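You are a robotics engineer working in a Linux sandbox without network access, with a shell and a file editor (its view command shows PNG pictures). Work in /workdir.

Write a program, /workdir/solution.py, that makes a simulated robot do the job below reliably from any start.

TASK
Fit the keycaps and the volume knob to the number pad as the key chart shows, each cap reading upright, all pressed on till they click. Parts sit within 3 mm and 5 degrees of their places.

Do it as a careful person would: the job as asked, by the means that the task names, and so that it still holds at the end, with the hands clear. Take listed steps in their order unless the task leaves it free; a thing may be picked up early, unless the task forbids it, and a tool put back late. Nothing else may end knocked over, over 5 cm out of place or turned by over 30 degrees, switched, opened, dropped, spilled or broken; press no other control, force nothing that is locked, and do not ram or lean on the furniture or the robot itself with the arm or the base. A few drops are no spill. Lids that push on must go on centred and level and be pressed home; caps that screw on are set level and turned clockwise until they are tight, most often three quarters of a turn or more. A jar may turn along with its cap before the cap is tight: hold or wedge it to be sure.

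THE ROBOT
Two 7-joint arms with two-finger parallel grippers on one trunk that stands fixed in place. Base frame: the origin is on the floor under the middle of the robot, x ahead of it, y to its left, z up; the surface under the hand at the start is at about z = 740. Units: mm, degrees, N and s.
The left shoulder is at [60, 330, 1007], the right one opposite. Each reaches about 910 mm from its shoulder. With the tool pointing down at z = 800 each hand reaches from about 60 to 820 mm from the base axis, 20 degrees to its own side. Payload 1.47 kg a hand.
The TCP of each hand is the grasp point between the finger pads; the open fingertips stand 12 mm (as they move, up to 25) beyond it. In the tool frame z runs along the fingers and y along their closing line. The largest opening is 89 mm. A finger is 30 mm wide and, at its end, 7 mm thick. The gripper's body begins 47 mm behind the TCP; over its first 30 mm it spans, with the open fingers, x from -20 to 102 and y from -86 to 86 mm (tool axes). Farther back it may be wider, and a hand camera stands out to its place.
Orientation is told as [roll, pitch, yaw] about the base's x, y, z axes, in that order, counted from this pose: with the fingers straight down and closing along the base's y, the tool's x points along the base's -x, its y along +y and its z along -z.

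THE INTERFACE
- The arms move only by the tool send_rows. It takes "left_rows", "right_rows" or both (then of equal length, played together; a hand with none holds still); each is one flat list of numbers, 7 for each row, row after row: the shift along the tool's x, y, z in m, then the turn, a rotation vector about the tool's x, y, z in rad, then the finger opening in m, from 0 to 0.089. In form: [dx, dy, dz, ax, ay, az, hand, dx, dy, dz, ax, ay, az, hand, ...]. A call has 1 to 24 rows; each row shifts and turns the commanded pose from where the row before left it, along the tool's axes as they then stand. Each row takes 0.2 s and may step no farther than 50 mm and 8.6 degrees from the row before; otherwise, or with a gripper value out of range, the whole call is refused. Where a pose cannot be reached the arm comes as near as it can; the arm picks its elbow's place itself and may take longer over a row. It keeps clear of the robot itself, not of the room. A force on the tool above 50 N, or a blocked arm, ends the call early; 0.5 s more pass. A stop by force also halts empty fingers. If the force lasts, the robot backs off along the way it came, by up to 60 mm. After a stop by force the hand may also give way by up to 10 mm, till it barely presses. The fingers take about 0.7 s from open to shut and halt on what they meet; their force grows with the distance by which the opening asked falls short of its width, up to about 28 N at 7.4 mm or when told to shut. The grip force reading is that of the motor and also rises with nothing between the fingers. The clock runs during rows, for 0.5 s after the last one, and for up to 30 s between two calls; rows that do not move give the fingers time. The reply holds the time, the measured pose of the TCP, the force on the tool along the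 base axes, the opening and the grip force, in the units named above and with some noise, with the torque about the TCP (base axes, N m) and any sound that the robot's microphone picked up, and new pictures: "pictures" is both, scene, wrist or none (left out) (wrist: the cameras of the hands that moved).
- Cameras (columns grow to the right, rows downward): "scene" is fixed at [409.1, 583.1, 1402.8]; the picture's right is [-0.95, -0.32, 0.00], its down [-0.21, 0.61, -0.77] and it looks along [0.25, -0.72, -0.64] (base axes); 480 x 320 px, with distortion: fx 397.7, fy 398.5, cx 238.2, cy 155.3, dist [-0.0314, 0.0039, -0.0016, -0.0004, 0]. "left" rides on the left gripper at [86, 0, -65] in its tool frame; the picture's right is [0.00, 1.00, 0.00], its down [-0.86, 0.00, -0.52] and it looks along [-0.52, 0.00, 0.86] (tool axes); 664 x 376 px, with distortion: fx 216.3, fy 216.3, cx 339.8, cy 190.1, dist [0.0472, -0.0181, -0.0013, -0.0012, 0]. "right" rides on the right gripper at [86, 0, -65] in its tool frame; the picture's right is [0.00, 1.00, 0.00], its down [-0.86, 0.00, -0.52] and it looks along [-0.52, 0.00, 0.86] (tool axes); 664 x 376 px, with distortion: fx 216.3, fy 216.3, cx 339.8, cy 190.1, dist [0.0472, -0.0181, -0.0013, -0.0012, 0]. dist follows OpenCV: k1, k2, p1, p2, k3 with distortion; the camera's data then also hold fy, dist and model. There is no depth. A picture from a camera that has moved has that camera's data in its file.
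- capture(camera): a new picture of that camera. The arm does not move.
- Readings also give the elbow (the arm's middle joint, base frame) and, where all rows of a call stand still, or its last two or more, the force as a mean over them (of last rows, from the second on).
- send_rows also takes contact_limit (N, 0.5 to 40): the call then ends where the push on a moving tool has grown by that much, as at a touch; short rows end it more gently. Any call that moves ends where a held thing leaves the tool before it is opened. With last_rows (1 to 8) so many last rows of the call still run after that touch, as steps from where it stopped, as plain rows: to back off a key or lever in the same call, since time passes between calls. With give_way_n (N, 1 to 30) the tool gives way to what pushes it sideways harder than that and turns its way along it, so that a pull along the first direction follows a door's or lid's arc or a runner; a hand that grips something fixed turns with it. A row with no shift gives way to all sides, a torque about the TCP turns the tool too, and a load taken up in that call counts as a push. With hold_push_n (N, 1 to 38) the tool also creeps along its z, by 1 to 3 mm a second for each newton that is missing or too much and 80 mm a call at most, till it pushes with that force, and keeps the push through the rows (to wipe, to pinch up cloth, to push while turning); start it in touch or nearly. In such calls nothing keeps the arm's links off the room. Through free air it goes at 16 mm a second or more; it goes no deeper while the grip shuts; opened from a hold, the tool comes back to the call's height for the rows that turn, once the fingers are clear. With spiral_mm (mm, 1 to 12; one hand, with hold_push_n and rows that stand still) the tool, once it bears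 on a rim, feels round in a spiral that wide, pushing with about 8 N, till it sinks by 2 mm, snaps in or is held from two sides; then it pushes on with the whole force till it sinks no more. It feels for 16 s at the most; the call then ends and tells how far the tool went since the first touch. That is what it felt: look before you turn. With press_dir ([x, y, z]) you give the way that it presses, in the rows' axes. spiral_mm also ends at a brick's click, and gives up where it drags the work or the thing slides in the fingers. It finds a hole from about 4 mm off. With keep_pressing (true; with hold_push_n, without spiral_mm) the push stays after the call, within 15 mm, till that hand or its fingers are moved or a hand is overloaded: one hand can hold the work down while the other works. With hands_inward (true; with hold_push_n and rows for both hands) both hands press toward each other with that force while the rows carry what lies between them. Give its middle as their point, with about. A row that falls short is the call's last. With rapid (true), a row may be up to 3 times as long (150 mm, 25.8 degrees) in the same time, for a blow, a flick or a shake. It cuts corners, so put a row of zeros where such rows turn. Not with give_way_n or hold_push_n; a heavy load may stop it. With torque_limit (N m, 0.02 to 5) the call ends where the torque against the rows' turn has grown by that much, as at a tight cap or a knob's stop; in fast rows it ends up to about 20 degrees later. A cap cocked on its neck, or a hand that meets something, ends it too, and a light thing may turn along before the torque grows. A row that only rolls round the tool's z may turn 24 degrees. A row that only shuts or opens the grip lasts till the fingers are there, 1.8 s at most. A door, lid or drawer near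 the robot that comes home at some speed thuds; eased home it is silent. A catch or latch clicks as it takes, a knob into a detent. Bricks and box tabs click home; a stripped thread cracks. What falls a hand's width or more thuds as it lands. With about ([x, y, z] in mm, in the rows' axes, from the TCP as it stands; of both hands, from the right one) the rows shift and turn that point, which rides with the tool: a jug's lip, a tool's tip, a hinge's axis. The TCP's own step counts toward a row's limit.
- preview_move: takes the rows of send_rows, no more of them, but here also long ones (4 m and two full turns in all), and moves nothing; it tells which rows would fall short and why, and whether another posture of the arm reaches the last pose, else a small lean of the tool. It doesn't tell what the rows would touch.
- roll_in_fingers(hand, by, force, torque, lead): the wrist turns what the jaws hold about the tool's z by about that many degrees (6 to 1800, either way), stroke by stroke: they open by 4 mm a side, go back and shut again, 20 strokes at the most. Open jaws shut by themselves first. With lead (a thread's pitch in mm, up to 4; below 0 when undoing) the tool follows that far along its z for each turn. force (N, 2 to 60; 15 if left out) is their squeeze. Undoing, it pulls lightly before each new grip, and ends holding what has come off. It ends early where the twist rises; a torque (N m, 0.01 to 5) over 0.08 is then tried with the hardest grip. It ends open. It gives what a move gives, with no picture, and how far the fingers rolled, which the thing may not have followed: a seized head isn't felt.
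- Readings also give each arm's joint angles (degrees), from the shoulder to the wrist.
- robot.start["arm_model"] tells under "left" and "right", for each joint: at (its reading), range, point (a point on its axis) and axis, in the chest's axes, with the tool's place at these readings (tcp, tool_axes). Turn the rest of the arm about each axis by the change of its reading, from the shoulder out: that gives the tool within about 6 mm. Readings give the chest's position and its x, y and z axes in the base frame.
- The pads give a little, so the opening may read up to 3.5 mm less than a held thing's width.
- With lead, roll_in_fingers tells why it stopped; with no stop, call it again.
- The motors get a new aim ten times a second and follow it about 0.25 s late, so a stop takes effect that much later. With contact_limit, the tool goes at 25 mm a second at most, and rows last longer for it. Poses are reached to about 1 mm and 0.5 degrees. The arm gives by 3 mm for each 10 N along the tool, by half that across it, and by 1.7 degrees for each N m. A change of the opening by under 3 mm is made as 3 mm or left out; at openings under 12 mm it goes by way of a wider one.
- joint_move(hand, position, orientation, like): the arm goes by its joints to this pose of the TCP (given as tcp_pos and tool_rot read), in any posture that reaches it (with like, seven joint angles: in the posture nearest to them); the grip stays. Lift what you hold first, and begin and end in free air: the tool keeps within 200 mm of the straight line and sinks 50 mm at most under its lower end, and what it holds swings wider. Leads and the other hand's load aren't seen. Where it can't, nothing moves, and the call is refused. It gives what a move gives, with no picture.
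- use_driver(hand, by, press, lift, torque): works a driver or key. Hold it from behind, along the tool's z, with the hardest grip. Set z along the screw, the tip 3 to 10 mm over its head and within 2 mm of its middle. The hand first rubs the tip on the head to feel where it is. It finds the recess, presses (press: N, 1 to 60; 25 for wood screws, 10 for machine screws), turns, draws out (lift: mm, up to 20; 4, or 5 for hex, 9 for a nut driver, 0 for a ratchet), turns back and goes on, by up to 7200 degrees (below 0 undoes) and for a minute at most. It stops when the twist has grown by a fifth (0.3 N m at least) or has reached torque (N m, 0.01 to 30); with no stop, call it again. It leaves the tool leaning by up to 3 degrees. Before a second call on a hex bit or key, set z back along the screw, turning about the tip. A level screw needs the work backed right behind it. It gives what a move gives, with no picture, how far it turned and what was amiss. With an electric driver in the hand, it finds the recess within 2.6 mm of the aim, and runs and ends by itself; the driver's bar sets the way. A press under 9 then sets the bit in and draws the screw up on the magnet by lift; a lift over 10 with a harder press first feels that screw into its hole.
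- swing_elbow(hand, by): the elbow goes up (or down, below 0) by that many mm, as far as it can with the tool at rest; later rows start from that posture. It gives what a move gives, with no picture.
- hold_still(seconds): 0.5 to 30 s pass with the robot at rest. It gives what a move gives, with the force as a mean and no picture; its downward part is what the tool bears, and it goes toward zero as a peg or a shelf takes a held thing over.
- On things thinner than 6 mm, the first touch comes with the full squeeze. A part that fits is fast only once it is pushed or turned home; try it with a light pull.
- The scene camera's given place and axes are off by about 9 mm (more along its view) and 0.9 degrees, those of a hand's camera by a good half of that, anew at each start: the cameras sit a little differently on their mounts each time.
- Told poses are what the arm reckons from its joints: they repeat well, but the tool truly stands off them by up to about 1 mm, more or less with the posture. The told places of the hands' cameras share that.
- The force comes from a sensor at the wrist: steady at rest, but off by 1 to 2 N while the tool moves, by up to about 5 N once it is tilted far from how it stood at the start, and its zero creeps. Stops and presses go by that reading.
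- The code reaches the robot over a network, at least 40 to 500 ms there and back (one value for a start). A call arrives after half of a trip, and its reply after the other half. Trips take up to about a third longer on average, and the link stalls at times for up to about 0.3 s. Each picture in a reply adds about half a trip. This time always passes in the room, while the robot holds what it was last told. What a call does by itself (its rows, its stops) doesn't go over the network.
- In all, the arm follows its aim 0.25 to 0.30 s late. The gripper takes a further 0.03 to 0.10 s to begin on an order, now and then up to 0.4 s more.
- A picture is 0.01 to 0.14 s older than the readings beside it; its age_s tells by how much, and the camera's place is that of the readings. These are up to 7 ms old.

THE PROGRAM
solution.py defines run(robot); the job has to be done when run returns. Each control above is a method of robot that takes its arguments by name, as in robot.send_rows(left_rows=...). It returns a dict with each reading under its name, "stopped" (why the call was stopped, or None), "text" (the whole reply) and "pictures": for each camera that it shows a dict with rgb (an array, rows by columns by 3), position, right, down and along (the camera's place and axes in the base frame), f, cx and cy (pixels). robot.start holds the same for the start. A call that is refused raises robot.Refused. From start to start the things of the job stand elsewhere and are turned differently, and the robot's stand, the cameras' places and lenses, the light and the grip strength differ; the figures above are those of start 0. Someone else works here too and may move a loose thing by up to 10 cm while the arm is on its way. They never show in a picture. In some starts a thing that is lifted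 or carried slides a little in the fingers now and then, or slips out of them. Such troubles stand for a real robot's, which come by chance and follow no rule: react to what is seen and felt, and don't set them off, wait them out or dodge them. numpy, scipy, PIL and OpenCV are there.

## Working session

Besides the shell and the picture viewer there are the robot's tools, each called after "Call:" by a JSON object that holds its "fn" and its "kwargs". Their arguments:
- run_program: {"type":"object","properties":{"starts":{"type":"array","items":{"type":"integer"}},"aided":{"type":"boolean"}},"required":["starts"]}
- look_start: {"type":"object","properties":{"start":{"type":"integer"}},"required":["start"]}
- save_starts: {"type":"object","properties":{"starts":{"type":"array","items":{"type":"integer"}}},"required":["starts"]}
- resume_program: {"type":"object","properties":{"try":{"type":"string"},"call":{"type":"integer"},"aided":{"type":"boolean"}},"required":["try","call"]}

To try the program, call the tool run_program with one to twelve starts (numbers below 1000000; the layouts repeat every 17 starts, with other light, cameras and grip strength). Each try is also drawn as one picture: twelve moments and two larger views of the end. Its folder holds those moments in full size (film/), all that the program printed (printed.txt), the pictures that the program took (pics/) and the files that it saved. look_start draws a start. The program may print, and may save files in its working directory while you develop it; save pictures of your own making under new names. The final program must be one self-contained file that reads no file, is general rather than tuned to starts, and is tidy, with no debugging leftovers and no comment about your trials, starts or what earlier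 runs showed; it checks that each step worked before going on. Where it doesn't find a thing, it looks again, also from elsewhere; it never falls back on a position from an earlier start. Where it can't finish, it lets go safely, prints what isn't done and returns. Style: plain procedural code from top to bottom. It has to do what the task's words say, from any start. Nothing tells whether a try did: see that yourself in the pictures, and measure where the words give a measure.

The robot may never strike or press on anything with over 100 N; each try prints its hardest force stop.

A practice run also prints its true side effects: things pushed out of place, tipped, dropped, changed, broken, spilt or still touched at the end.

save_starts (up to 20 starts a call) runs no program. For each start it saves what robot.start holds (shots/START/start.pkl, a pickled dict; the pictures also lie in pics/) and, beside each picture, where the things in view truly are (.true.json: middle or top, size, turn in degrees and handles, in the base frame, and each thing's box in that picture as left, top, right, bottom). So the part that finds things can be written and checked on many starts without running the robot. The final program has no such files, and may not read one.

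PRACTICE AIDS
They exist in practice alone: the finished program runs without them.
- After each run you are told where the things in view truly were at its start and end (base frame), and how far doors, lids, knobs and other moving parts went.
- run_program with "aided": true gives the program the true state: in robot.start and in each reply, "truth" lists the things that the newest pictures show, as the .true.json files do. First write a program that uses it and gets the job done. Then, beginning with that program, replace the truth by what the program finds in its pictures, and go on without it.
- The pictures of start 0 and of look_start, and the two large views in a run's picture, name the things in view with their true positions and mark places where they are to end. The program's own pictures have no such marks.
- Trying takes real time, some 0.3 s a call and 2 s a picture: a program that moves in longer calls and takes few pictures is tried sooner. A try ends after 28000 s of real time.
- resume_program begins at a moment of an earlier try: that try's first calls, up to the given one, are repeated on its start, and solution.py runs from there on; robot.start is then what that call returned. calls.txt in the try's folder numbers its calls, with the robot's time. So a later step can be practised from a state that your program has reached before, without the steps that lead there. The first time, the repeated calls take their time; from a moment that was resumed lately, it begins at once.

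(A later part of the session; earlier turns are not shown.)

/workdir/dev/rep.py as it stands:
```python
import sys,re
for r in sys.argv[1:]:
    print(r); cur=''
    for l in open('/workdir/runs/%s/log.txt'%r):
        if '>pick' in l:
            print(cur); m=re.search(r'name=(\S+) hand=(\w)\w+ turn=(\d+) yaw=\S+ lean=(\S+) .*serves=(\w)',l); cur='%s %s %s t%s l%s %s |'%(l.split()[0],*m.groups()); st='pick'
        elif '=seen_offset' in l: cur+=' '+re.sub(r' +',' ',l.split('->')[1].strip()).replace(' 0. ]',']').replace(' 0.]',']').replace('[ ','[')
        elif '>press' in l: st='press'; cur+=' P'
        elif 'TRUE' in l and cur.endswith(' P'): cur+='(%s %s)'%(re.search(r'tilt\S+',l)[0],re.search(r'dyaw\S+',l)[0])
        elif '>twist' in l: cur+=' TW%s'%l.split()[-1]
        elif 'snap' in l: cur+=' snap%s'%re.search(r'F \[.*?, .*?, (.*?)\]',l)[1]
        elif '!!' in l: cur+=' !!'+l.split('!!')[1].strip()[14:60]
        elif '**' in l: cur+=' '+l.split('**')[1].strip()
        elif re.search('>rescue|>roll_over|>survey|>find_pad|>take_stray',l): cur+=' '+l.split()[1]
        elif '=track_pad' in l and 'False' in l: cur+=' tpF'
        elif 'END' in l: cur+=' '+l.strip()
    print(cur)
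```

Call:
{"fn": "run_program", "kwargs": {"starts": [1,10,16,19], "aided": true}}

```text
start 1: the program ran to its end; ended at 2026 s after 1345 calls; force stops 0; side effects: none; picture: runs/018_start1/film.png
truly, at the start (base frame, mm): number pad middle [715.0, 48.0, 754.0], turned 42.0 degrees; volume knob middle [490.0, -46.0, 747.0], turned -154.0 degrees; seven keycap middle [583.0, -28.0, 746.0], turned -144.0 degrees; eight keycap middle [728.0, 279.0, 746.0], turned 93.0 degrees; nine keycap middle [535.0, 151.0, 746.0], turned -36.0 degrees; minus keycap middle [552.0, 28.0, 746.0], turned -127.0 degrees; four keycap middle [553.0, 95.0, 746.0], turned -127.0 degrees; five keycap middle [617.0, 212.0, 746.0], turned -48.0 degrees; six keycap middle [764.0, 171.0, 746.0], turned -161.0 degrees; plus keycap middle [715.0, 199.0, 746.0], turned -7.0 degrees; one keycap middle [741.0, -149.0, 746.0], turned 79.0 degrees; two keycap middle [580.0, 147.0, 746.0], turned 13.0 degrees; three keycap middle [513.0, 38.0, 746.0], turned -168.0 degrees; enter keycap middle [665.0, -115.0, 746.0], turned -41.0 degrees; zero keycap middle [446.0, 210.0, 746.0], turned 3.0 degrees; point keycap middle [569.0, 200.0, 746.0], turned -120.0 degrees
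truly, at the end (base frame, mm): number pad middle [714.0, 44.0, 754.0], turned 43.0 degrees; volume knob middle [704.0, 103.0, 764.0], turned 173.0 degrees; seven keycap middle [678.0, 34.0, 765.0], turned 43.0 degrees; eight keycap middle [695.0, 49.0, 765.0], turned 43.0 degrees; nine keycap middle [711.0, 64.0, 765.0], turned 43.0 degrees; minus keycap middle [727.0, 79.0, 765.0], turned 43.0 degrees; four keycap middle [693.0, 18.0, 765.0], turned 43.0 degrees; five keycap middle [710.0, 33.0, 765.0], turned 43.0 degrees; six keycap middle [726.0, 48.0, 765.0], turned 41.0 degrees; plus keycap middle [742.0, 63.0, 765.0], turned 43.0 degrees; one keycap middle [709.0, 2.0, 765.0], turned 44.0 degrees; two keycap middle [725.0, 17.0, 765.0], turned 44.0 degrees; three keycap middle [741.0, 32.0, 765.0], turned 43.0 degrees; enter keycap middle [764.0, 39.0, 765.0], turned 43.0 degrees; zero keycap middle [732.0, -6.0, 765.0], turned 43.0 degrees; point keycap middle [756.0, 16.0, 765.0], turned 43.0 degrees
Trying again: the 7 has slid in the fingers
Trying again: the fingers did not get a proper hold of the 6
Trying again: the left hand was stopped: stopped in row 24 (left hand): the arm was blocked; the commanded pose is now the measured one
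Trying again: the 2 has slid in the fingers
Trying again: dropped on purpose
Trying again: the right hand was stopped: stopped in row 16 (right hand): the arm was blocked; the commanded pose is now the measured one
Trying again: the left hand was stopped: stopped in row 8 (left hand): the held thing left the tool; the commanded pose is now the measured one
Trying again: the fingers missed the 3
Trying again: the fingers missed the 3
Trying again: the fingers missed the 3
Trying again: the fingers missed the 3
Trying again: the fingers missed the 3
Trying again: the fingers missed the 3
Trying again: the fingers missed the 3
Trying again: the fingers missed the 3
Trying again: the fingers missed the 3
Trying again: the fingers missed the 3
Trying again: the fingers missed the 3
Trying again: the fingers missed the 3
Trying again: the fingers missed the 3
Trying again: the fingers missed the 3
Trying again: the fingers missed the 3
Trying again: dropped on purpose
Trying again: dropped on purpose
Trying again: the left hand was stopped: stopped in row 10 (left hand): the held thing left the tool; the commanded pose is now the measured one
Trying again: the left hand was stopped: stopped in row 24 (left hand): the arm was blocked; the commanded pose is now the measured one
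Trying again: the 6 has slid in the fingers
All parts are on and have clicked.

start 10: the program ran to its end; ended at 287 s after 177 calls; force stops 0; side effects: none; picture: runs/018_start10/film.png
truly, at the start (base frame, mm): number pad middle [485.0, -106.0, 754.0], turned 94.0 degrees; volume knob middle [737.0, -175.0, 747.0], turned -100.0 degrees; seven keycap middle [643.0, -42.0, 746.0], turned -75.0 degrees; eight keycap middle [416.0, 10.0, 746.0], turned -40.0 degrees; nine keycap middle [583.0, -219.0, 746.0], turned -1.0 degrees; minus keycap middle [487.0, -4.0, 746.0], turned 62.0 degrees; four keycap middle [565.0, -20.0, 746.0], turned -77.0 degrees; five keycap middle [488.0, 148.0, 746.0], turned -142.0 degrees; six keycap middle [696.0, -236.0, 746.0], turned -40.0 degrees; plus keycap middle [708.0, -76.0, 746.0], turned -159.0 degrees; one keycap middle [735.0, -286.0, 746.0], turned -107.0 degrees; two keycap middle [728.0, 182.0, 746.0], turned 98.0 degrees; three keycap middle [643.0, -198.0, 746.0], turned 0.0 degrees; enter keycap middle [601.0, -132.0, 746.0], turned -174.0 degrees; zero keycap middle [432.0, 115.0, 746.0], turned -109.0 degrees; point keycap middle [676.0, 160.0, 746.0], turned 151.0 degrees
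truly, at the end (base frame, mm): number pad middle [485.0, -106.0, 754.0], turned 94.0 degrees; volume knob middle [737.0, -175.0, 747.0], turned -100.0 degrees; seven keycap middle [643.0, -42.0, 746.0], turned -75.0 degrees; eight keycap middle [416.0, 10.0, 746.0], turned -40.0 degrees; minus keycap middle [441.0, -127.0, 761.0], turned 73.0 degrees; four keycap middle [565.0, -20.0, 746.0], turned -77.0 degrees; five keycap middle [488.0, 148.0, 746.0], turned -142.0 degrees; six keycap middle [696.0, -236.0, 746.0], turned -40.0 degrees; plus keycap middle [708.0, -76.0, 746.0], turned -159.0 degrees; one keycap middle [735.0, -286.0, 746.0], turned -107.0 degrees; two keycap middle [728.0, 182.0, 746.0], turned 98.0 degrees; zero keycap middle [432.0, 115.0, 746.0], turned -109.0 degrees; point keycap middle [676.0, 160.0, 746.0], turned 151.0 degrees; blade fuse middle [552.0, -457.0, 752.0], turned -90.0 degrees; blade fuse middle [552.0, -413.0, 752.0], turned -90.0 degrees; radio card middle [616.0, 454.0, 759.0], turned -90.0 degrees
Trying again: dropped on purpose
Trying again: the pad is not where it was
Trying again: the pad is not in view
Trying again: the pad is not in view
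Trying again: the pad is not in view
Not done: 7, 8, 9, -, 4, 5, 6, +, 1, 2, 3, Enter, 0, Del, knob

start 16: the program ran to its end; ended at 2035 s after 1433 calls; force stops 0; side effects: none; picture: runs/018_start16/film.png
truly, at the start (base frame, mm): number pad middle [693.0, 324.0, 754.0], turned -127.0 degrees; volume knob middle [749.0, -253.0, 747.0], turned -89.0 degrees; seven keycap middle [708.0, -94.0, 746.0], turned 12.0 degrees; eight keycap middle [678.0, -58.0, 746.0], turned 170.0 degrees; nine keycap middle [662.0, 71.0, 746.0], turned 161.0 degrees; minus keycap middle [704.0, 13.0, 746.0], turned 80.0 degrees; four keycap middle [498.0, 280.0, 746.0], turned -50.0 degrees; five keycap middle [481.0, 94.0, 746.0], turned -22.0 degrees; six keycap middle [586.0, 34.0, 746.0], turned 16.0 degrees; plus keycap middle [534.0, -44.0, 746.0], turned 68.0 degrees; one keycap middle [769.0, 108.0, 746.0], turned 105.0 degrees; two keycap middle [647.0, -6.0, 746.0], turned -29.0 degrees; three keycap middle [707.0, -155.0, 746.0], turned 9.0 degrees; enter keycap middle [530.0, -120.0, 746.0], turned -4.0 degrees; zero keycap middle [819.0, 328.0, 746.0], turned -47.0 degrees; point keycap middle [624.0, -45.0, 746.0], turned -62.0 degrees
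truly, at the end (base frame, mm): number pad middle [658.0, 253.0, 754.0], turned -124.0 degrees; volume knob middle [681.0, 198.0, 764.0], turned 86.0 degrees; seven keycap middle [691.0, 271.0, 765.0], turned -124.0 degrees; eight keycap middle [679.0, 253.0, 765.0], turned -124.0 degrees; nine keycap middle [666.0, 235.0, 765.0], turned -124.0 degrees; minus keycap middle [654.0, 216.0, 765.0], turned -123.0 degrees; four keycap middle [673.0, 283.0, 765.0], turned -122.0 degrees; five keycap middle [660.0, 265.0, 765.0], turned -123.0 degrees; six keycap middle [648.0, 247.0, 765.0], turned -124.0 degrees; plus keycap middle [636.0, 229.0, 765.0], turned -124.0 degrees; one keycap middle [655.0, 296.0, 765.0], turned -125.0 degrees; two keycap middle [642.0, 277.0, 765.0], turned -124.0 degrees; three keycap middle [630.0, 259.0, 765.0], turned -124.0 degrees; enter keycap middle [608.0, 247.0, 765.0], turned -124.0 degrees; zero keycap middle [630.0, 299.0, 765.0], turned -124.0 degrees; point keycap middle [612.0, 272.0, 765.0], turned -122.0 degrees
Trying again: dropped on purpose
Trying again: dropped on purpose
Trying again: dropped on purpose
Trying again: there is no part to be read at [662. 318.]
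Trying again: dropped on purpose
Trying again: there is no part to be read at [660. 317.]
Trying again: there is no part to be read at [661. 318.]
Trying again: there is no part to be read at [660. 317.]
Trying again: dropped on purpose
Trying again: there is no part to be read at [662. 317.]
Trying again: dropped on purpose
Trying again: dropped on purpose
Trying again: the + has slid in the fingers
Trying again: dropped on purpose
Trying again: the fingers missed the knob
Trying again: the left hand was stopped: stopped in row 3 (left hand): the held thing left the tool; the commanded pose is now the measured one
Trying again: the fingers missed the knob
Trying again: the left hand was stopped: stopped in row 3 (left hand): the held thing left the tool; the commanded pose is now the measured one
Trying again: the fingers missed the knob
Trying again: the left hand was stopped: stopped in row 3 (left hand): the held thing left the tool; the commanded pose is now the measured one
Trying again: the 3 has slid in the fingers
All parts are on and have clicked.

start 19: the program ran to its end; ended at 2197 s after 1631 calls; force stops 0; side effects: none; picture: runs/018_start19/film.png
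truly, at the start (base frame, mm): number pad middle [675.0, 18.0, 754.0], turned -20.0 degrees; volume knob middle [533.0, -19.0, 747.0], turned -17.0 degrees; seven keycap middle [727.0, 152.0, 746.0], turned -169.0 degrees; eight keycap middle [538.0, 177.0, 746.0], turned -53.0 degrees; nine keycap middle [449.0, -74.0, 746.0], turned -93.0 degrees; minus keycap middle [483.0, 210.0, 746.0], turned 12.0 degrees; four keycap middle [634.0, 243.0, 746.0], turned 96.0 degrees; five keycap middle [490.0, -44.0, 746.0], turned -81.0 degrees; six keycap middle [646.0, -231.0, 746.0], turned -134.0 degrees; plus keycap middle [492.0, -89.0, 746.0], turned 4.0 degrees; one keycap middle [472.0, 4.0, 746.0], turned -130.0 degrees; two keycap middle [665.0, 200.0, 746.0], turned -144.0 degrees; three keycap middle [731.0, -177.0, 746.0], turned -79.0 degrees; enter keycap middle [548.0, -111.0, 746.0], turned 32.0 degrees; zero keycap middle [366.0, 168.0, 746.0], turned 54.0 degrees; point keycap middle [541.0, 66.0, 746.0], turned 159.0 degrees
truly, at the end (base frame, mm): number pad middle [675.0, 17.0, 754.0], turned -18.0 degrees; volume knob middle [722.0, 55.0, 764.0], turned -4.0 degrees; seven keycap middle [667.0, 54.0, 761.0], turned -19.0 degrees; eight keycap middle [538.0, 177.0, 746.0], turned -53.0 degrees; nine keycap middle [449.0, -74.0, 746.0], turned -93.0 degrees; minus keycap middle [483.0, 210.0, 746.0], turned 12.0 degrees; four keycap middle [634.0, 243.0, 746.0], turned 96.0 degrees; five keycap middle [663.0, 16.0, 765.0], turned -20.0 degrees; six keycap middle [684.0, 9.0, 765.0], turned -19.0 degrees; plus keycap middle [492.0, -89.0, 746.0], turned 4.0 degrees; one keycap middle [472.0, 4.0, 746.0], turned -130.0 degrees; two keycap middle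 [665.0, 200.0, 746.0], turned -144.0 degrees; three keycap middle [424.0, -27.0, 748.0], turned -91.0 degrees; enter keycap middle [548.0, -111.0, 746.0], turned 32.0 degrees; zero keycap middle [366.0, 168.0, 746.0], turned 54.0 degrees; point keycap middle [499.0, -38.0, 746.0], turned -108.0 degrees
t to be read at [ 791. -236.]
Trying again: there is no part to be read at [ 791. -236.]
Trying again: there is no part to be read at [ 791. -237.]
Trying again: there is no part to be read at [ 791. -237.]
Trying again: there is no part to be read at [ 791. -236.]
Trying again: there is no part to be read at [ 791. -237.]
Trying again: there is no part to be read at [ 791. -236.]
Trying again: there is no part to be read at [ 791. -236.]
Trying again: there is no part to be read at [ 791. -236.]
Trying again: there is no part to be read at [ 791. -237.]
Trying again: there is no part to be read at [ 791. -237.]
Trying again: there is no part to be read at [ 791. -237.]
Trying again: there is no part to be read at [ 791. -236.]
Trying again: there is no part to be read at [ 791. -237.]
Trying again: there is no part to be read at [ 791. -237.]
Trying again: there is no part to be read at [ 791. -237.]
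Trying again: there is no part to be read at [ 791. -237.]
Trying again: there is no part to be read at [ 791. -237.]
Trying again: there is no part to be read at [ 791. -237.]
Trying again: there is no part to be read at [ 791. -236.]
Trying again: there is no part to be read at [ 791. -236.]
Trying again: there is no part to be read at [ 791. -237.]
Trying again: there is no part to be read at [ 791. -237.]
Trying again: there is no part to be read at [ 791. -236.]
Trying again: there is no part to be read at [ 791. -236.]
Trying again: there is no part to be read at [ 791. -237.]
Trying again: there is no part to be read at [ 791. -237.]
Trying again: there is no part to be read at [ 791. -236.]
Trying again: there is no part to be read at [ 791. -237.]
Trying again: there is no part to be read at [ 791. -236.]
Trying again: there is no part to be read at [ 791. -237.]
Trying again: there is no part to be read at [ 791. -236.]
Trying again: there is no part to be read at [ 791. -237.]
Trying again: there is no part to be read at [ 791. -236.]
Trying again: there is no part to be read at [ 791. -237.]
Trying again: there is no part to be read at [ 791. -236.]
Trying again: there is no part to be read at [ 791. -237.]
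Trying again: there is no part to be read at [ 791. -236.]
Trying again: there is no part to be read at [ 791. -237.]
Trying again: there is no part to be read at [ 791. -236.]
Trying again: there is no part to be read at [ 791. -237.]
Trying again: there is no part to be read at [ 791. -237.]
Not done: 7, 8, 9, -, 4, +, 1, 2, 3, Enter, 0, Del
```

```bash
cd /workdir; python dev/rep.py $(ls runs | grep ^018) | sed -e 's/ *\[[-0-9. ]*\]//g; s/>take_stray/TS/g; s/>roll_over/RO/g; s/!!dropped on purpose..//; s/>rescue/RE/g' | cut -c1-330
```

```text
018_start1
 >survey >find_pad
118.5 7 l t0 l0 T | !!the 7 has slid in the fingers')
147.4 7 l t90 l0 T | P(tilt0 dyaw-1) snap19.1
189.2 6 l t270 l-12 F | !!the fingers did not get a proper hold of the 6
203.6 + l t90 l-12 T | P(tilt0 dyaw0) HARD snap2.9 !!the left hand was stopped: stopped in row 24 (
242.7 2 l t90 l-12 T | !!the 2 has slid in the fingers')
266.8 2 r t180 l-12 T | P(tilt0 dyaw2) snap26.2
330.3 4 l t270 l0 T | DROP 4  P(tilt69 dyaw-93) RE TS RO TS
424.2 4 l t0 l0 T | P(tilt0 dyaw-2) TW2.64 P(tilt0 dyaw0) snap23.2
484.4 - l t180 l-12 T | P(tilt0 dyaw0) snap16.5 FORCEROLL Enter RO TS
583.6 1 r t180 l-12 T | P(tilt0 dyaw1) HARD snap4.0 !!the right hand was stopped: stopped in row 16 
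628.3 3 l t90 l-12 T | DROP 3 !!the left hand was stopped: stopped in row 8 (l P(tilt0 dyaw142) RE TS !!the fingers missed the 3') P(tilt0 dyaw142) RE TS !!the fingers missed the 3') P(tilt0 dyaw142) RE TS !!the fingers missed the 3') P(tilt0 dyaw142) RE TS !!the fingers missed the 3') P(tilt0 dyaw142) RE TS !!the fingers missed
1018.1 3 l t270 l12 T | P(tilt0 dyaw1) snap19.9
1074.4 5 l t180 l-12 T | DROP 5  P(tilt0 dyaw-8) RE TS
1127.0 5 l t90 l-12 T | P(tilt0 dyaw0) snap16.2
1170.7 9 l t180 l0 T | P(tilt0 dyaw3) TW-3.38 P(tilt0 dyaw0) snap18.3
1226.9 Del l t90 l-18 T | DROP Del  P(tilt180 dyaw3) RE TS !!the left hand was stopped: stopped in row 10 ( P(tilt0 dyaw15) RE RO TS RO TS
1363.8 Enter l t90 l-18 T | P(tilt0 dyaw-1) HARD snap2.4 !!the left hand was stopped: stopped in row 24 (
1406.7 6 l t180 l12 F |
1434.1 6 l t90 l-12 T | !!the 6 has slid in the fingers')
1473.3 6 l t0 l12 T | P(tilt0 dyaw-3) snap21.1
1519.8 Del r t180 l-18 T | P(tilt0 dyaw3) TW-3.16 P(tilt0 dyaw0) snap14.7
1593.2 8 l t0 l0 T | P(tilt0 dyaw0) snap13.1 FORCEROLL knob RO TS RO TS RO TS RO TS
1785.1 knob l t90 l0 T | P(tilt0 dyaw130) HARD snap37.4 FORCEROLL 0 RO TS RO TS RO TS RO TS
1971.5 0 r t180 l-12 T | P(tilt0 dyaw0) snap23.5 2025.6  END 15
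018_start10
 >survey >find_pad
123.5 - l t180 l0 T | DROP -  P tpF >find_pad tpF tpF tpF !!the pad is not where it was') >survey !!the pad is not in view') >survey !!the pad is not in view') >survey !!the pad is not in view') 287.0  END 0
018_start16
 >survey >find_pad FORCEROLL 0 RO TS
153.6 0 l t0 l0 T | DROP 0  P tpF >find_pad tpF P(tilt0 dyaw-25) RE
189.2 0 l t180 l0 T | P(tilt0 dyaw0) snap22.8
239.3 4 l t180 l0 T | DROP 4  P(tilt0 dyaw2) HARD snap37.7
276.9 1 l t270 l12 T | DROP 1  P(tilt180 dyaw-174) RE RO !!there is no part to be read at')
315.0 9 l t270 l0 T | DROP 9  P(tilt42 dyaw44) RE TS
372.4 9 l t0 l0 T | P(tilt0 dyaw0) snap14.1 RO !!there is no part to be read at')
414.7 5 l t270 l0 T |
464.9 5 l t180 l0 T | P(tilt0 dyaw1) snap15.4 RO !!there is no part to be read at')
508.4 - l t0 l-12 T | P(tilt0 dyaw1) snap14.5 RO !!there is no part to be read at')
561.4 6 l t180 l0 T | P(tilt0 dyaw3) TW-3.94 P(tilt0 dyaw0) HARD snap37.2
618.4 2 l t90 l0 T | DROP 2  P(tilt78 dyaw87) RE TS RO TS
730.3 2 l t180 l0 T | P(tilt0 dyaw-1) snap15.2 RO !!there is no part to be read at')
773.6 Del l t90 l0 T | DROP Del  P(tilt60 dyaw-26) RE TS RO TS RO TS RO TS
946.2 Del l t180 l0 T | P(tilt0 dyaw2) snap24.9 RO TS RO TS RO TS
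1096.0 1 l t180 l0 T | P(tilt0 dyaw-1) snap26.9
1138.5 8 l t0 l-12 T | DROP 8  P(tilt0 dyaw20) RE TS
1200.8 8 l t270 l0 T | P(tilt0 dyaw-4) TW4.22 P(tilt0 dyaw0) HARD snap37.3
1259.2 + l t90 l0 T | !!the + has slid in the fingers')
1288.4 + l t0 l0 T | P(tilt0 dyaw1) snap23.1 FORCEROLL Enter RO TS
1378.0 7 l t180 l-24 T | P(tilt0 dyaw1) snap25.4 RO TS RO TS
1508.3 Enter l t270 l0 T | P(tilt0 dyaw0) snap22.6
1562.4 3 r t270 l0 F | FORCEROLL knob RO TS RO TS RO TS RO TS
1759.3 knob l t270 l0 T | DROP knob  P(tilt90 dyaw-115) RE TS !!the fingers missed the knob') P !!the left hand was stopped: stopped in row 3 (l P(tilt90 dyaw-116) RE TS !!the fingers missed the knob') P !!the left hand was stopped: stopped in row 3 (l P(tilt90 dyaw-116) RE TS !!the fingers missed the knob') P !!the left hand wa
1910.2 knob l t180 l0 T | P(tilt0 dyaw-152) HARD snap38.0
1954.5 3 l t90 l0 T | !!the 3 has slid in the fingers')
1986.3 3 l t180 l0 T | P(tilt0 dyaw0) snap22.9 2035.0  END 15
018_start19
 >survey >find_pad
140.1 5 l t270 l0 T | MISPLACE 5 P(tilt0 dyaw-1) snap17.9 FORCEROLL knob RO TS RO TS RO TS RO TS
361.8 knob l t180 l-18 T | DROP knob  P(tilt0 dyaw41) RE TS
425.5 knob r t270 l-18 T | P(tilt0 dyaw15) HARD snap3.9 !!the left hand was stopped: stopped in row 24 (
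488.9 7 l t180 l0 T | DROP 7  P(tilt0 dyaw0) RE TS !!the fingers missed the 7') P(tilt0 dyaw0) RE TS !!the fingers missed the 7') P(tilt0 dyaw0) RE TS !!the fingers missed the 7') P(tilt0 dyaw0) RE TS !!the fingers missed the 7') P(tilt0 dyaw-1) RE TS !!the fingers missed the 7') P(tilt0 dyaw0) RE TS !!the fingers missed the 7')
1072.3 Del l t90 l0 T | DROP Del  P(tilt155 dyaw-93) RE TS !!the fingers missed the Del') P !!the right hand was stopped: stopped in row 3 ( P(tilt143 dyaw-90) RE TS
1209.0 6 r t270 l0 T | P(tilt0 dyaw-1) snap13.6
1258.6 3 r t270 l-24 T | DROP 3  P(tilt97 dyaw-73) RE TS RO !!there is no part to be read at') RO !!there is no part to be read at') RO !!there is no part to be read at') RO !!there is no part to be read at') RO !!there is no part to be read at') RO !!there is no part to be read at') RO !!there is no part to be read at') RO !!th
```

```bash
cd /workdir && ls && wc -l src/*.py && cat build.sh dev/mkdrop.sh && cat src/a_head.py src/b_motion.py
```

```text
build.sh
dev
pics
runs
shots
solution.py
src
src_v1
start0
v
  120 src/a_head.py
  174 src/b_motion.py
  320 src/c_vision.py
  602 src/d_job.py
   41 src/y_drop.py
   41 src/y_tmp.py
   66 src/z_dev.py
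 1364 total
#!/bin/bash
cd /workdir
python - "$@" <<'PY'
import sys
s=open('src/a_head.py').read().replace('@SHEET@',open('src/sheet.txt').read())
for f in ('b_motion','c_vision','d_job'): s+=open('src/%s.py'%f).read()
for f in sys.argv[1:]: s+=open('src/%s.py'%f).read()
open('solution.py','w').write(s); compile(s,'solution.py','exec'); print(len(s.split('\n')),'lines')
PY
#!/bin/bash
# usage: mkdrop.sh P PA SEED
cd /workdir; sed -e "s/@P@/$1/; s/@PA@/$2/; s/@SEED@/$3/; s/@FORCE@/$4/" src/y_drop.py > src/y_tmp.py; ./build.sh y_tmp z_dev
"""Fit the keycaps and the volume knob to the number pad. Lengths are in mm, angles in degrees, forces in N."""
import base64
import zlib
from collections import Counter
from itertools import product
from types import SimpleNamespace

import cv2
import numpy as np
from scipy import ndimage
from scipy.optimize import least_squares
from scipy.spatial.transform import Rotation

# The key chart: where each part belongs, from the pad's middle (x to the right, y toward the pad's label).
PLACES = {
    "7": (-33, 17), "8": (-11, 17), "9": (11, 17), "-": (33, 17),
    "4": (-33, -5), "5": (-11, -5), "6": (11, -5), "+": (33, -5),
    "1": (-33, -27), "2": (-11, -27), "3": (11, -27), "Enter": (33, -38),
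    "0": (-22, -49), "Del": (11, -49), "knob": (33, 50),
}
CAPS = [name for name in PLACES if name != "knob"]
SIZES = {name: (17, 17, 12) for name in CAPS} | {"0": (39, 17, 12), "Enter": (17, 39, 12), "knob": (20, 20, 15)}
PAD_SIZE = (102, 132, 15)

# Heights over the table: a red stem's middle and its top, a dropped part on the pad, the top of a fitted part.
STEM_HEIGHT, STEM_TOP, STRAY_HEIGHT, HOME_HEIGHT = 23.5, 25.3, 28.0, 30.8

# What the caps' legends (in the order of CAPS) and the pad's label look like: one grey strip, 27 pixels high.
SCALE = 2.0
STRIP = np.frombuffer(zlib.decompress(base64.b64decode("""
@SHEET@
""")), np.uint8).reshape(27, -1).astype(np.float32)
LABEL = STRIP[:, 27 * len(CAPS):]
PATTERNS = {name: STRIP[:, 27 * i:27 * i + 27] for i, name in enumerate(CAPS)}
PATTERNS |= {"label": LABEL, "label start": LABEL[:, 4:57], "label end": LABEL[:, 64:117]}
LABEL_PLACES = {"label": (-16, 48), "label start": (-31, 48), "label end": (-1, 48)}

# The robot. HULL holds spheres (x, y, z, radius) round the hand, in the tool's frame.
SIDES = {"left": 1.0, "right": -1.0}
UP = np.array([0.0, 0.0, 1.0])
TOOL_DOWN = np.diag([-1.0, 1.0, -1.0])
CAMERA = np.array([86.0, 0.0, -65.0])
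CLEAR_ROWS = 210
FINGER_LENGTH, FINGER_HALF_WIDTH, FINGER_THICKNESS = 25.0, 15.0, 7.0
HULL = np.array([[86, 0, -65, 36], [0, 50, -65, 42], [0, -50, -65, 42], [0, 0, -150, 66], [0, 0, -250, 90]]
                + [[x, y, 25, 2] for x in (-15, 15) for y in (-20, 20)], float)
MAX_STRETCH = 636.0
LEANS = (0, -12, 12, -18, 18, -24, -30, -38, -46)
GRIP_DEPTH = 4.0
TRAVEL_HEIGHT, STRAY_CLEARANCE = 52.0, 66.0
ROLL_FROM, ROLL = 18, 72
MIDDLE = np.array([470.0, 0.0])

# The map of the table: square cells, rows along x and columns along y.
CELL = 2.0
XS, YS = np.arange(200, 1000, CELL), np.arange(-600, 600, CELL)
CELLS = np.stack(np.meshgrid(XS, YS, indexing="ij"), -1)

# All that is known of the robot and the room.
W = SimpleNamespace()


# ---------------------------------------------------------------- geometry

def wrap(angle):
    return (angle + 180.0) % 360.0 - 180.0


def turn_z(angle):
    c, s = np.cos(np.radians(angle)), np.sin(np.radians(angle))
    return np.array([[c, -s, 0], [s, c, 0], [0, 0, 1]])


def yaw_of(axes):
    return np.degrees(np.arctan2(-axes[0, 1], axes[1, 1]))


def apart(a, b):
    return np.hypot(a[0] - b[0], a[1] - b[1])


def over_table(point, height):
    return np.array([point[0], point[1], W.table + height])


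def on_pad(place, height):
    return over_table(W.pad[:2] + turn_z(W.pad[2])[:2, :2] @ place, height)


def home_of(name):
    return on_pad(PLACES[name], HOME_HEIGHT)


def box_corners(top, yaw, size):
    corners = np.array([[x, y, z] for x in (-0.5, 0.5) for y in (-0.5, 0.5) for z in (-1, 0)])
    return top + (corners * size) @ turn_z(yaw).T


def tool_axes(yaw, lean=0.0):
    """The tool pointing down, leant about its closing line (below 0: toward its camera) and turned about z."""
    c, s = np.cos(np.radians(lean)), np.sin(np.radians(lean))
    return turn_z(yaw) @ np.array([[c, 0, -s], [0, 1, 0], [s, 0, c]]) @ TOOL_DOWN


def finger_drop(axes):
    """How far the lowest corner of the fingers lies under the TCP."""
    return FINGER_HALF_WIDTH * abs(axes[2, 0]) - FINGER_LENGTH * axes[2, 2]


def tcp_for(top, yaw, lean, depth=GRIP_DEPTH, overlap=6.0):
    """The TCP at which the fingertips (of a leant tool, their low corners) reach that deep beside a part's top."""
    side = np.sign(lean)
    corner = top - depth * UP + side * min(overlap, 140 / max(abs(lean), 1)) * tool_axes(yaw)[:, 0]
    return corner - tool_axes(yaw, lean) @ [side * FINGER_HALF_WIDTH, 0, FINGER_LENGTH]


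def at_height(tcp, yaw, lean, height=TRAVEL_HEIGHT):
    """The TCP above the given one at which the fingertips are that high over the table."""
    return over_table(tcp, height + finger_drop(tool_axes(yaw, lean)))


# ---------------------------------------------------------------- reach

def bearing(hand, tcp, axes):
    """The direction from the shoulder to the wrist."""
    way = tcp - 247.0 * axes[:, 2] - W.shoulder[hand]
    return np.degrees(np.arctan2(way[1], way[0]))


def stretch(hand, tcp, axes):
    """How far the upper arm and the forearm have to span."""
    flange = tcp - 247.0 * axes[:, 2]
    back = W.shoulder[hand] - flange
    back -= (back @ axes[:, 2]) * axes[:, 2]
    return np.linalg.norm(flange + 76.0 * back / np.linalg.norm(back) - W.shoulder[hand])


def chart_gap(tcp, axes):
    """The room between the hand and the charts, which lean back from their foot."""
    centres = tcp + HULL[:, :3] @ axes.T
    ahead = 0.89 * (W.chart_foot + 0.5 * (centres[:, 2:] - W.table) - centres[:, :1])
    return np.min(np.hypot(np.maximum(ahead, 0), YS - centres[:, 1:2]) - HULL[:, 3:])


def reachable(hand, tcp, yaw, lean):
    axes = tool_axes(yaw, lean)
    wrist_can_roll = abs(wrap(yaw - bearing(hand, tcp, axes))) > 8
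    return wrist_can_roll and stretch(hand, tcp, axes) < MAX_STRETCH and chart_gap(tcp, axes) > 0


def can_work(hand, top, yaw, lean):
    tcp = tcp_for(top, yaw, lean)
    return reachable(hand, tcp, yaw, lean) and reachable(hand, at_height(tcp, yaw, lean), yaw, lean)


# ---------------------------------------------------------------- motion

def measured(hand):
    turn = Rotation.from_euler("xyz", W.reading[hand + "_tool_rot"], degrees=True)
    return np.array(W.reading[hand + "_tcp_pos"], float), turn.as_matrix() @ TOOL_DOWN


def force(hand):
    return np.array(W.reading[hand + "_contact_force"], float)


def adopt_pose(hand):
    tcp, axes = W.aim[hand] = measured(hand)
    yaw = yaw_of(axes)
    W.facing[hand] = (yaw, np.degrees(np.arcsin(axes[:, 2] @ turn_z(yaw)[:, 0])))


def rows_along(hand, poses, split=True):
    tcp, axes = W.aim[hand]
    rows = []
    for next_tcp, next_axes in poses:
        turn = Rotation.from_matrix(axes.T @ next_axes).as_rotvec()
        length = max(np.linalg.norm(next_tcp - tcp) / 48, np.degrees(np.linalg.norm(turn)) / 8.4)
        count = int(length) + 1 if split else 1
        for _ in range(count):
            rows += [*(axes.T @ (next_tcp - tcp) / count / 1000), *(turn / count), W.opening[hand] / 1000]
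            axes = axes @ Rotation.from_rotvec(turn / count).as_matrix()
        tcp, axes = next_tcp, next_axes
    return [float(value) for value in rows]


def send(hand, poses, **options):
    """Move through the poses. Return False if a touch that was asked for ended the move; raise at other stops."""
    rows, start = rows_along(hand, poses), W.aim[hand][0]
    for first in range(0, len(rows), 7 * 24):
        W.reading = W.robot.send_rows(**{hand + "_rows": rows[first:first + 7 * 24]}, pictures="none", **options)
        text, stopped = W.reading["text"], W.reading["stopped"]
        W.clicked |= "snap" in text
        if stopped and "contact_limit" in options and "left the tool" not in text and "out of reach" not in text:
            way = poses[-1][0] - start
            W.aim[hand] = (start + way * ((measured(hand)[0] - start) @ way) / (way @ way), poses[-1][1])
            return False
        if stopped or "out of reach" in text:
            adopt_pose(hand)
            raise RuntimeError(f"the {hand} hand was stopped: {stopped or 'out of reach'}")
    W.aim[hand] = poses[-1]
    return True


def straight(hand, tcp, step, rest=0, **options):
    start, axes = W.aim[hand][0], tool_axes(*W.facing[hand])
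    count = int(np.linalg.norm(tcp - start) / step) + 1
    poses = [(start + (tcp - start) * i / count, axes) for i in range(1, count + 1)]
    return send(hand, poses + poses[-1:] * rest, **options)


def grip(hand, opening):
    W.opening[hand] = opening
    send(hand, [W.aim[hand]] * 3)
    return W.reading[hand + "_grip_width"]


def lift(hand, height=TRAVEL_HEIGHT):
    tcp = at_height(W.aim[hand][0], *W.facing[hand], height)
    if tcp[2] > W.aim[hand][0][2] + 2:
        straight(hand, tcp, 10)


def route(hand, tcp, turn, lean):
    """Poses along a straight line, eased at its ends and drawn in where the charts or the arm's reach demand it."""
    start, (first_yaw, first_lean) = W.aim[hand][0], W.facing[hand]
    count = int(1.4 * max(np.linalg.norm(tcp - start) / 45, np.hypot(turn, lean - first_lean) / 8)) + 2
    poses = []
    for i in range(1, count + 1):
        share = (1 - np.cos(np.pi * i / count)) / 4 + i / count / 2
        at, axes = start + (tcp - start) * share, tool_axes(first_yaw + turn * share, first_lean + (lean - first_lean) * share)
        while i < count and chart_gap(at, axes) < 0:
            at = at - [2, 0, 0]
        if i < count:
            inward = (W.shoulder[hand] - at) * [1, 1, 0]
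            at = at + inward / np.linalg.norm(inward) * max(0.0, stretch(hand, at, axes) - MAX_STRETCH)
        poses.append((at, axes))
    return poses


def glide(hand, tcp, yaw, lean):
    """Go to a pose by rows, turning whichever way the wrist can. Return False if there is no such way."""
    swing = wrap(bearing(hand, tcp, tool_axes(yaw, lean)) - bearing(hand, *W.aim[hand]))
    options = []
    for turn in wrap(yaw - W.facing[hand][0]) + np.array([0, -360, 360]):
        roll = abs(W.reading[hand + "_joint angles"][6] + SIDES[hand] * (turn - swing))
        if abs(turn) < 370 and roll < 215:
            options.append((abs(turn) + 20 * max(0, roll - 175), turn))
    for _, turn in sorted(options):
        poses = route(hand, tcp, turn, lean)
        samples = [poses[i] for i in np.unique(np.linspace(0, len(poses) - 1, 20).round().astype(int))]
        if "short" not in W.robot.preview_move(**{hand + "_rows": rows_along(hand, samples, split=False)})["text"]:
            send(hand, poses + poses[-1:] * 2)
            true_tcp, true_axes = measured(hand)
            drift = Rotation.from_matrix(poses[-1][1].T @ true_axes).as_rotvec()
            W.aim[hand] = ((tcp + true_tcp) / 2, poses[-1][1] @ Rotation.from_rotvec(0.4 * drift).as_matrix())
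            W.facing[hand] = (yaw, lean)
            return True
    return False


def straighten_arm(hand, tcp, yaw):
    """Go by the joints into the plain posture, elbow up and pointing toward the given pose."""
    here = W.aim[hand][0]
    glide(hand, np.array([min(here[0], 620.0), here[1], max(here[2], W.table + 160)]), *W.facing[hand])
    way = bearing(hand, tcp, tool_axes(yaw))
    at = over_table(W.shoulder[hand] + turn_z(way) @ [540, 0, 0], 170)
    roll = np.clip((yaw - way) % 360, 30, 330)
    span, upper_arm, forearm = stretch(hand, at, tool_axes(yaw)), 298.0, 351.0
    rise = np.degrees(np.arcsin((at[2] + 247.0 - W.shoulder[hand][2]) / span))
    shoulder = 80 - rise - np.degrees(np.arccos((upper_arm ** 2 + span ** 2 - forearm ** 2) / (2 * upper_arm * span)))
    elbow = 203 - np.degrees(np.arccos((upper_arm ** 2 + forearm ** 2 - span ** 2) / (2 * upper_arm * forearm)))
    like = [-SIDES[hand] * way, shoulder, 0, elbow, 0, 180 - shoulder - elbow, SIDES[hand] * (roll - 180)]
    W.reading = W.robot.joint_move(hand=hand, position=at.tolist(), orientation=[0.0, 0.0, float(wrap(way + roll))],
                                   like=[float(angle) for angle in like])
    adopt_pose(hand)


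def travel(hand, tcp, yaw, lean=0.0, opening=None):
    """Rise clear of the table's things and go to a pose above them."""
    lift(hand)
    if opening is not None:
        W.opening[hand] = opening
    twisted = abs(W.reading[hand + "_joint angles"][2]) > 65 and stretch(hand, tcp, tool_axes(yaw, lean)) > 450
    if (twisted and not W.held) or not glide(hand, tcp, yaw, lean):
        straighten_arm(hand, tcp, yaw)
        if not glide(hand, tcp, yaw, lean):
            raise RuntimeError(f"the {hand} hand finds no way to {tcp.round()}")


def park(hand):
    lift(hand, 70)
    travel(hand, over_table((450, SIDES[hand] * 520), 210), SIDES[hand] * 90)
```

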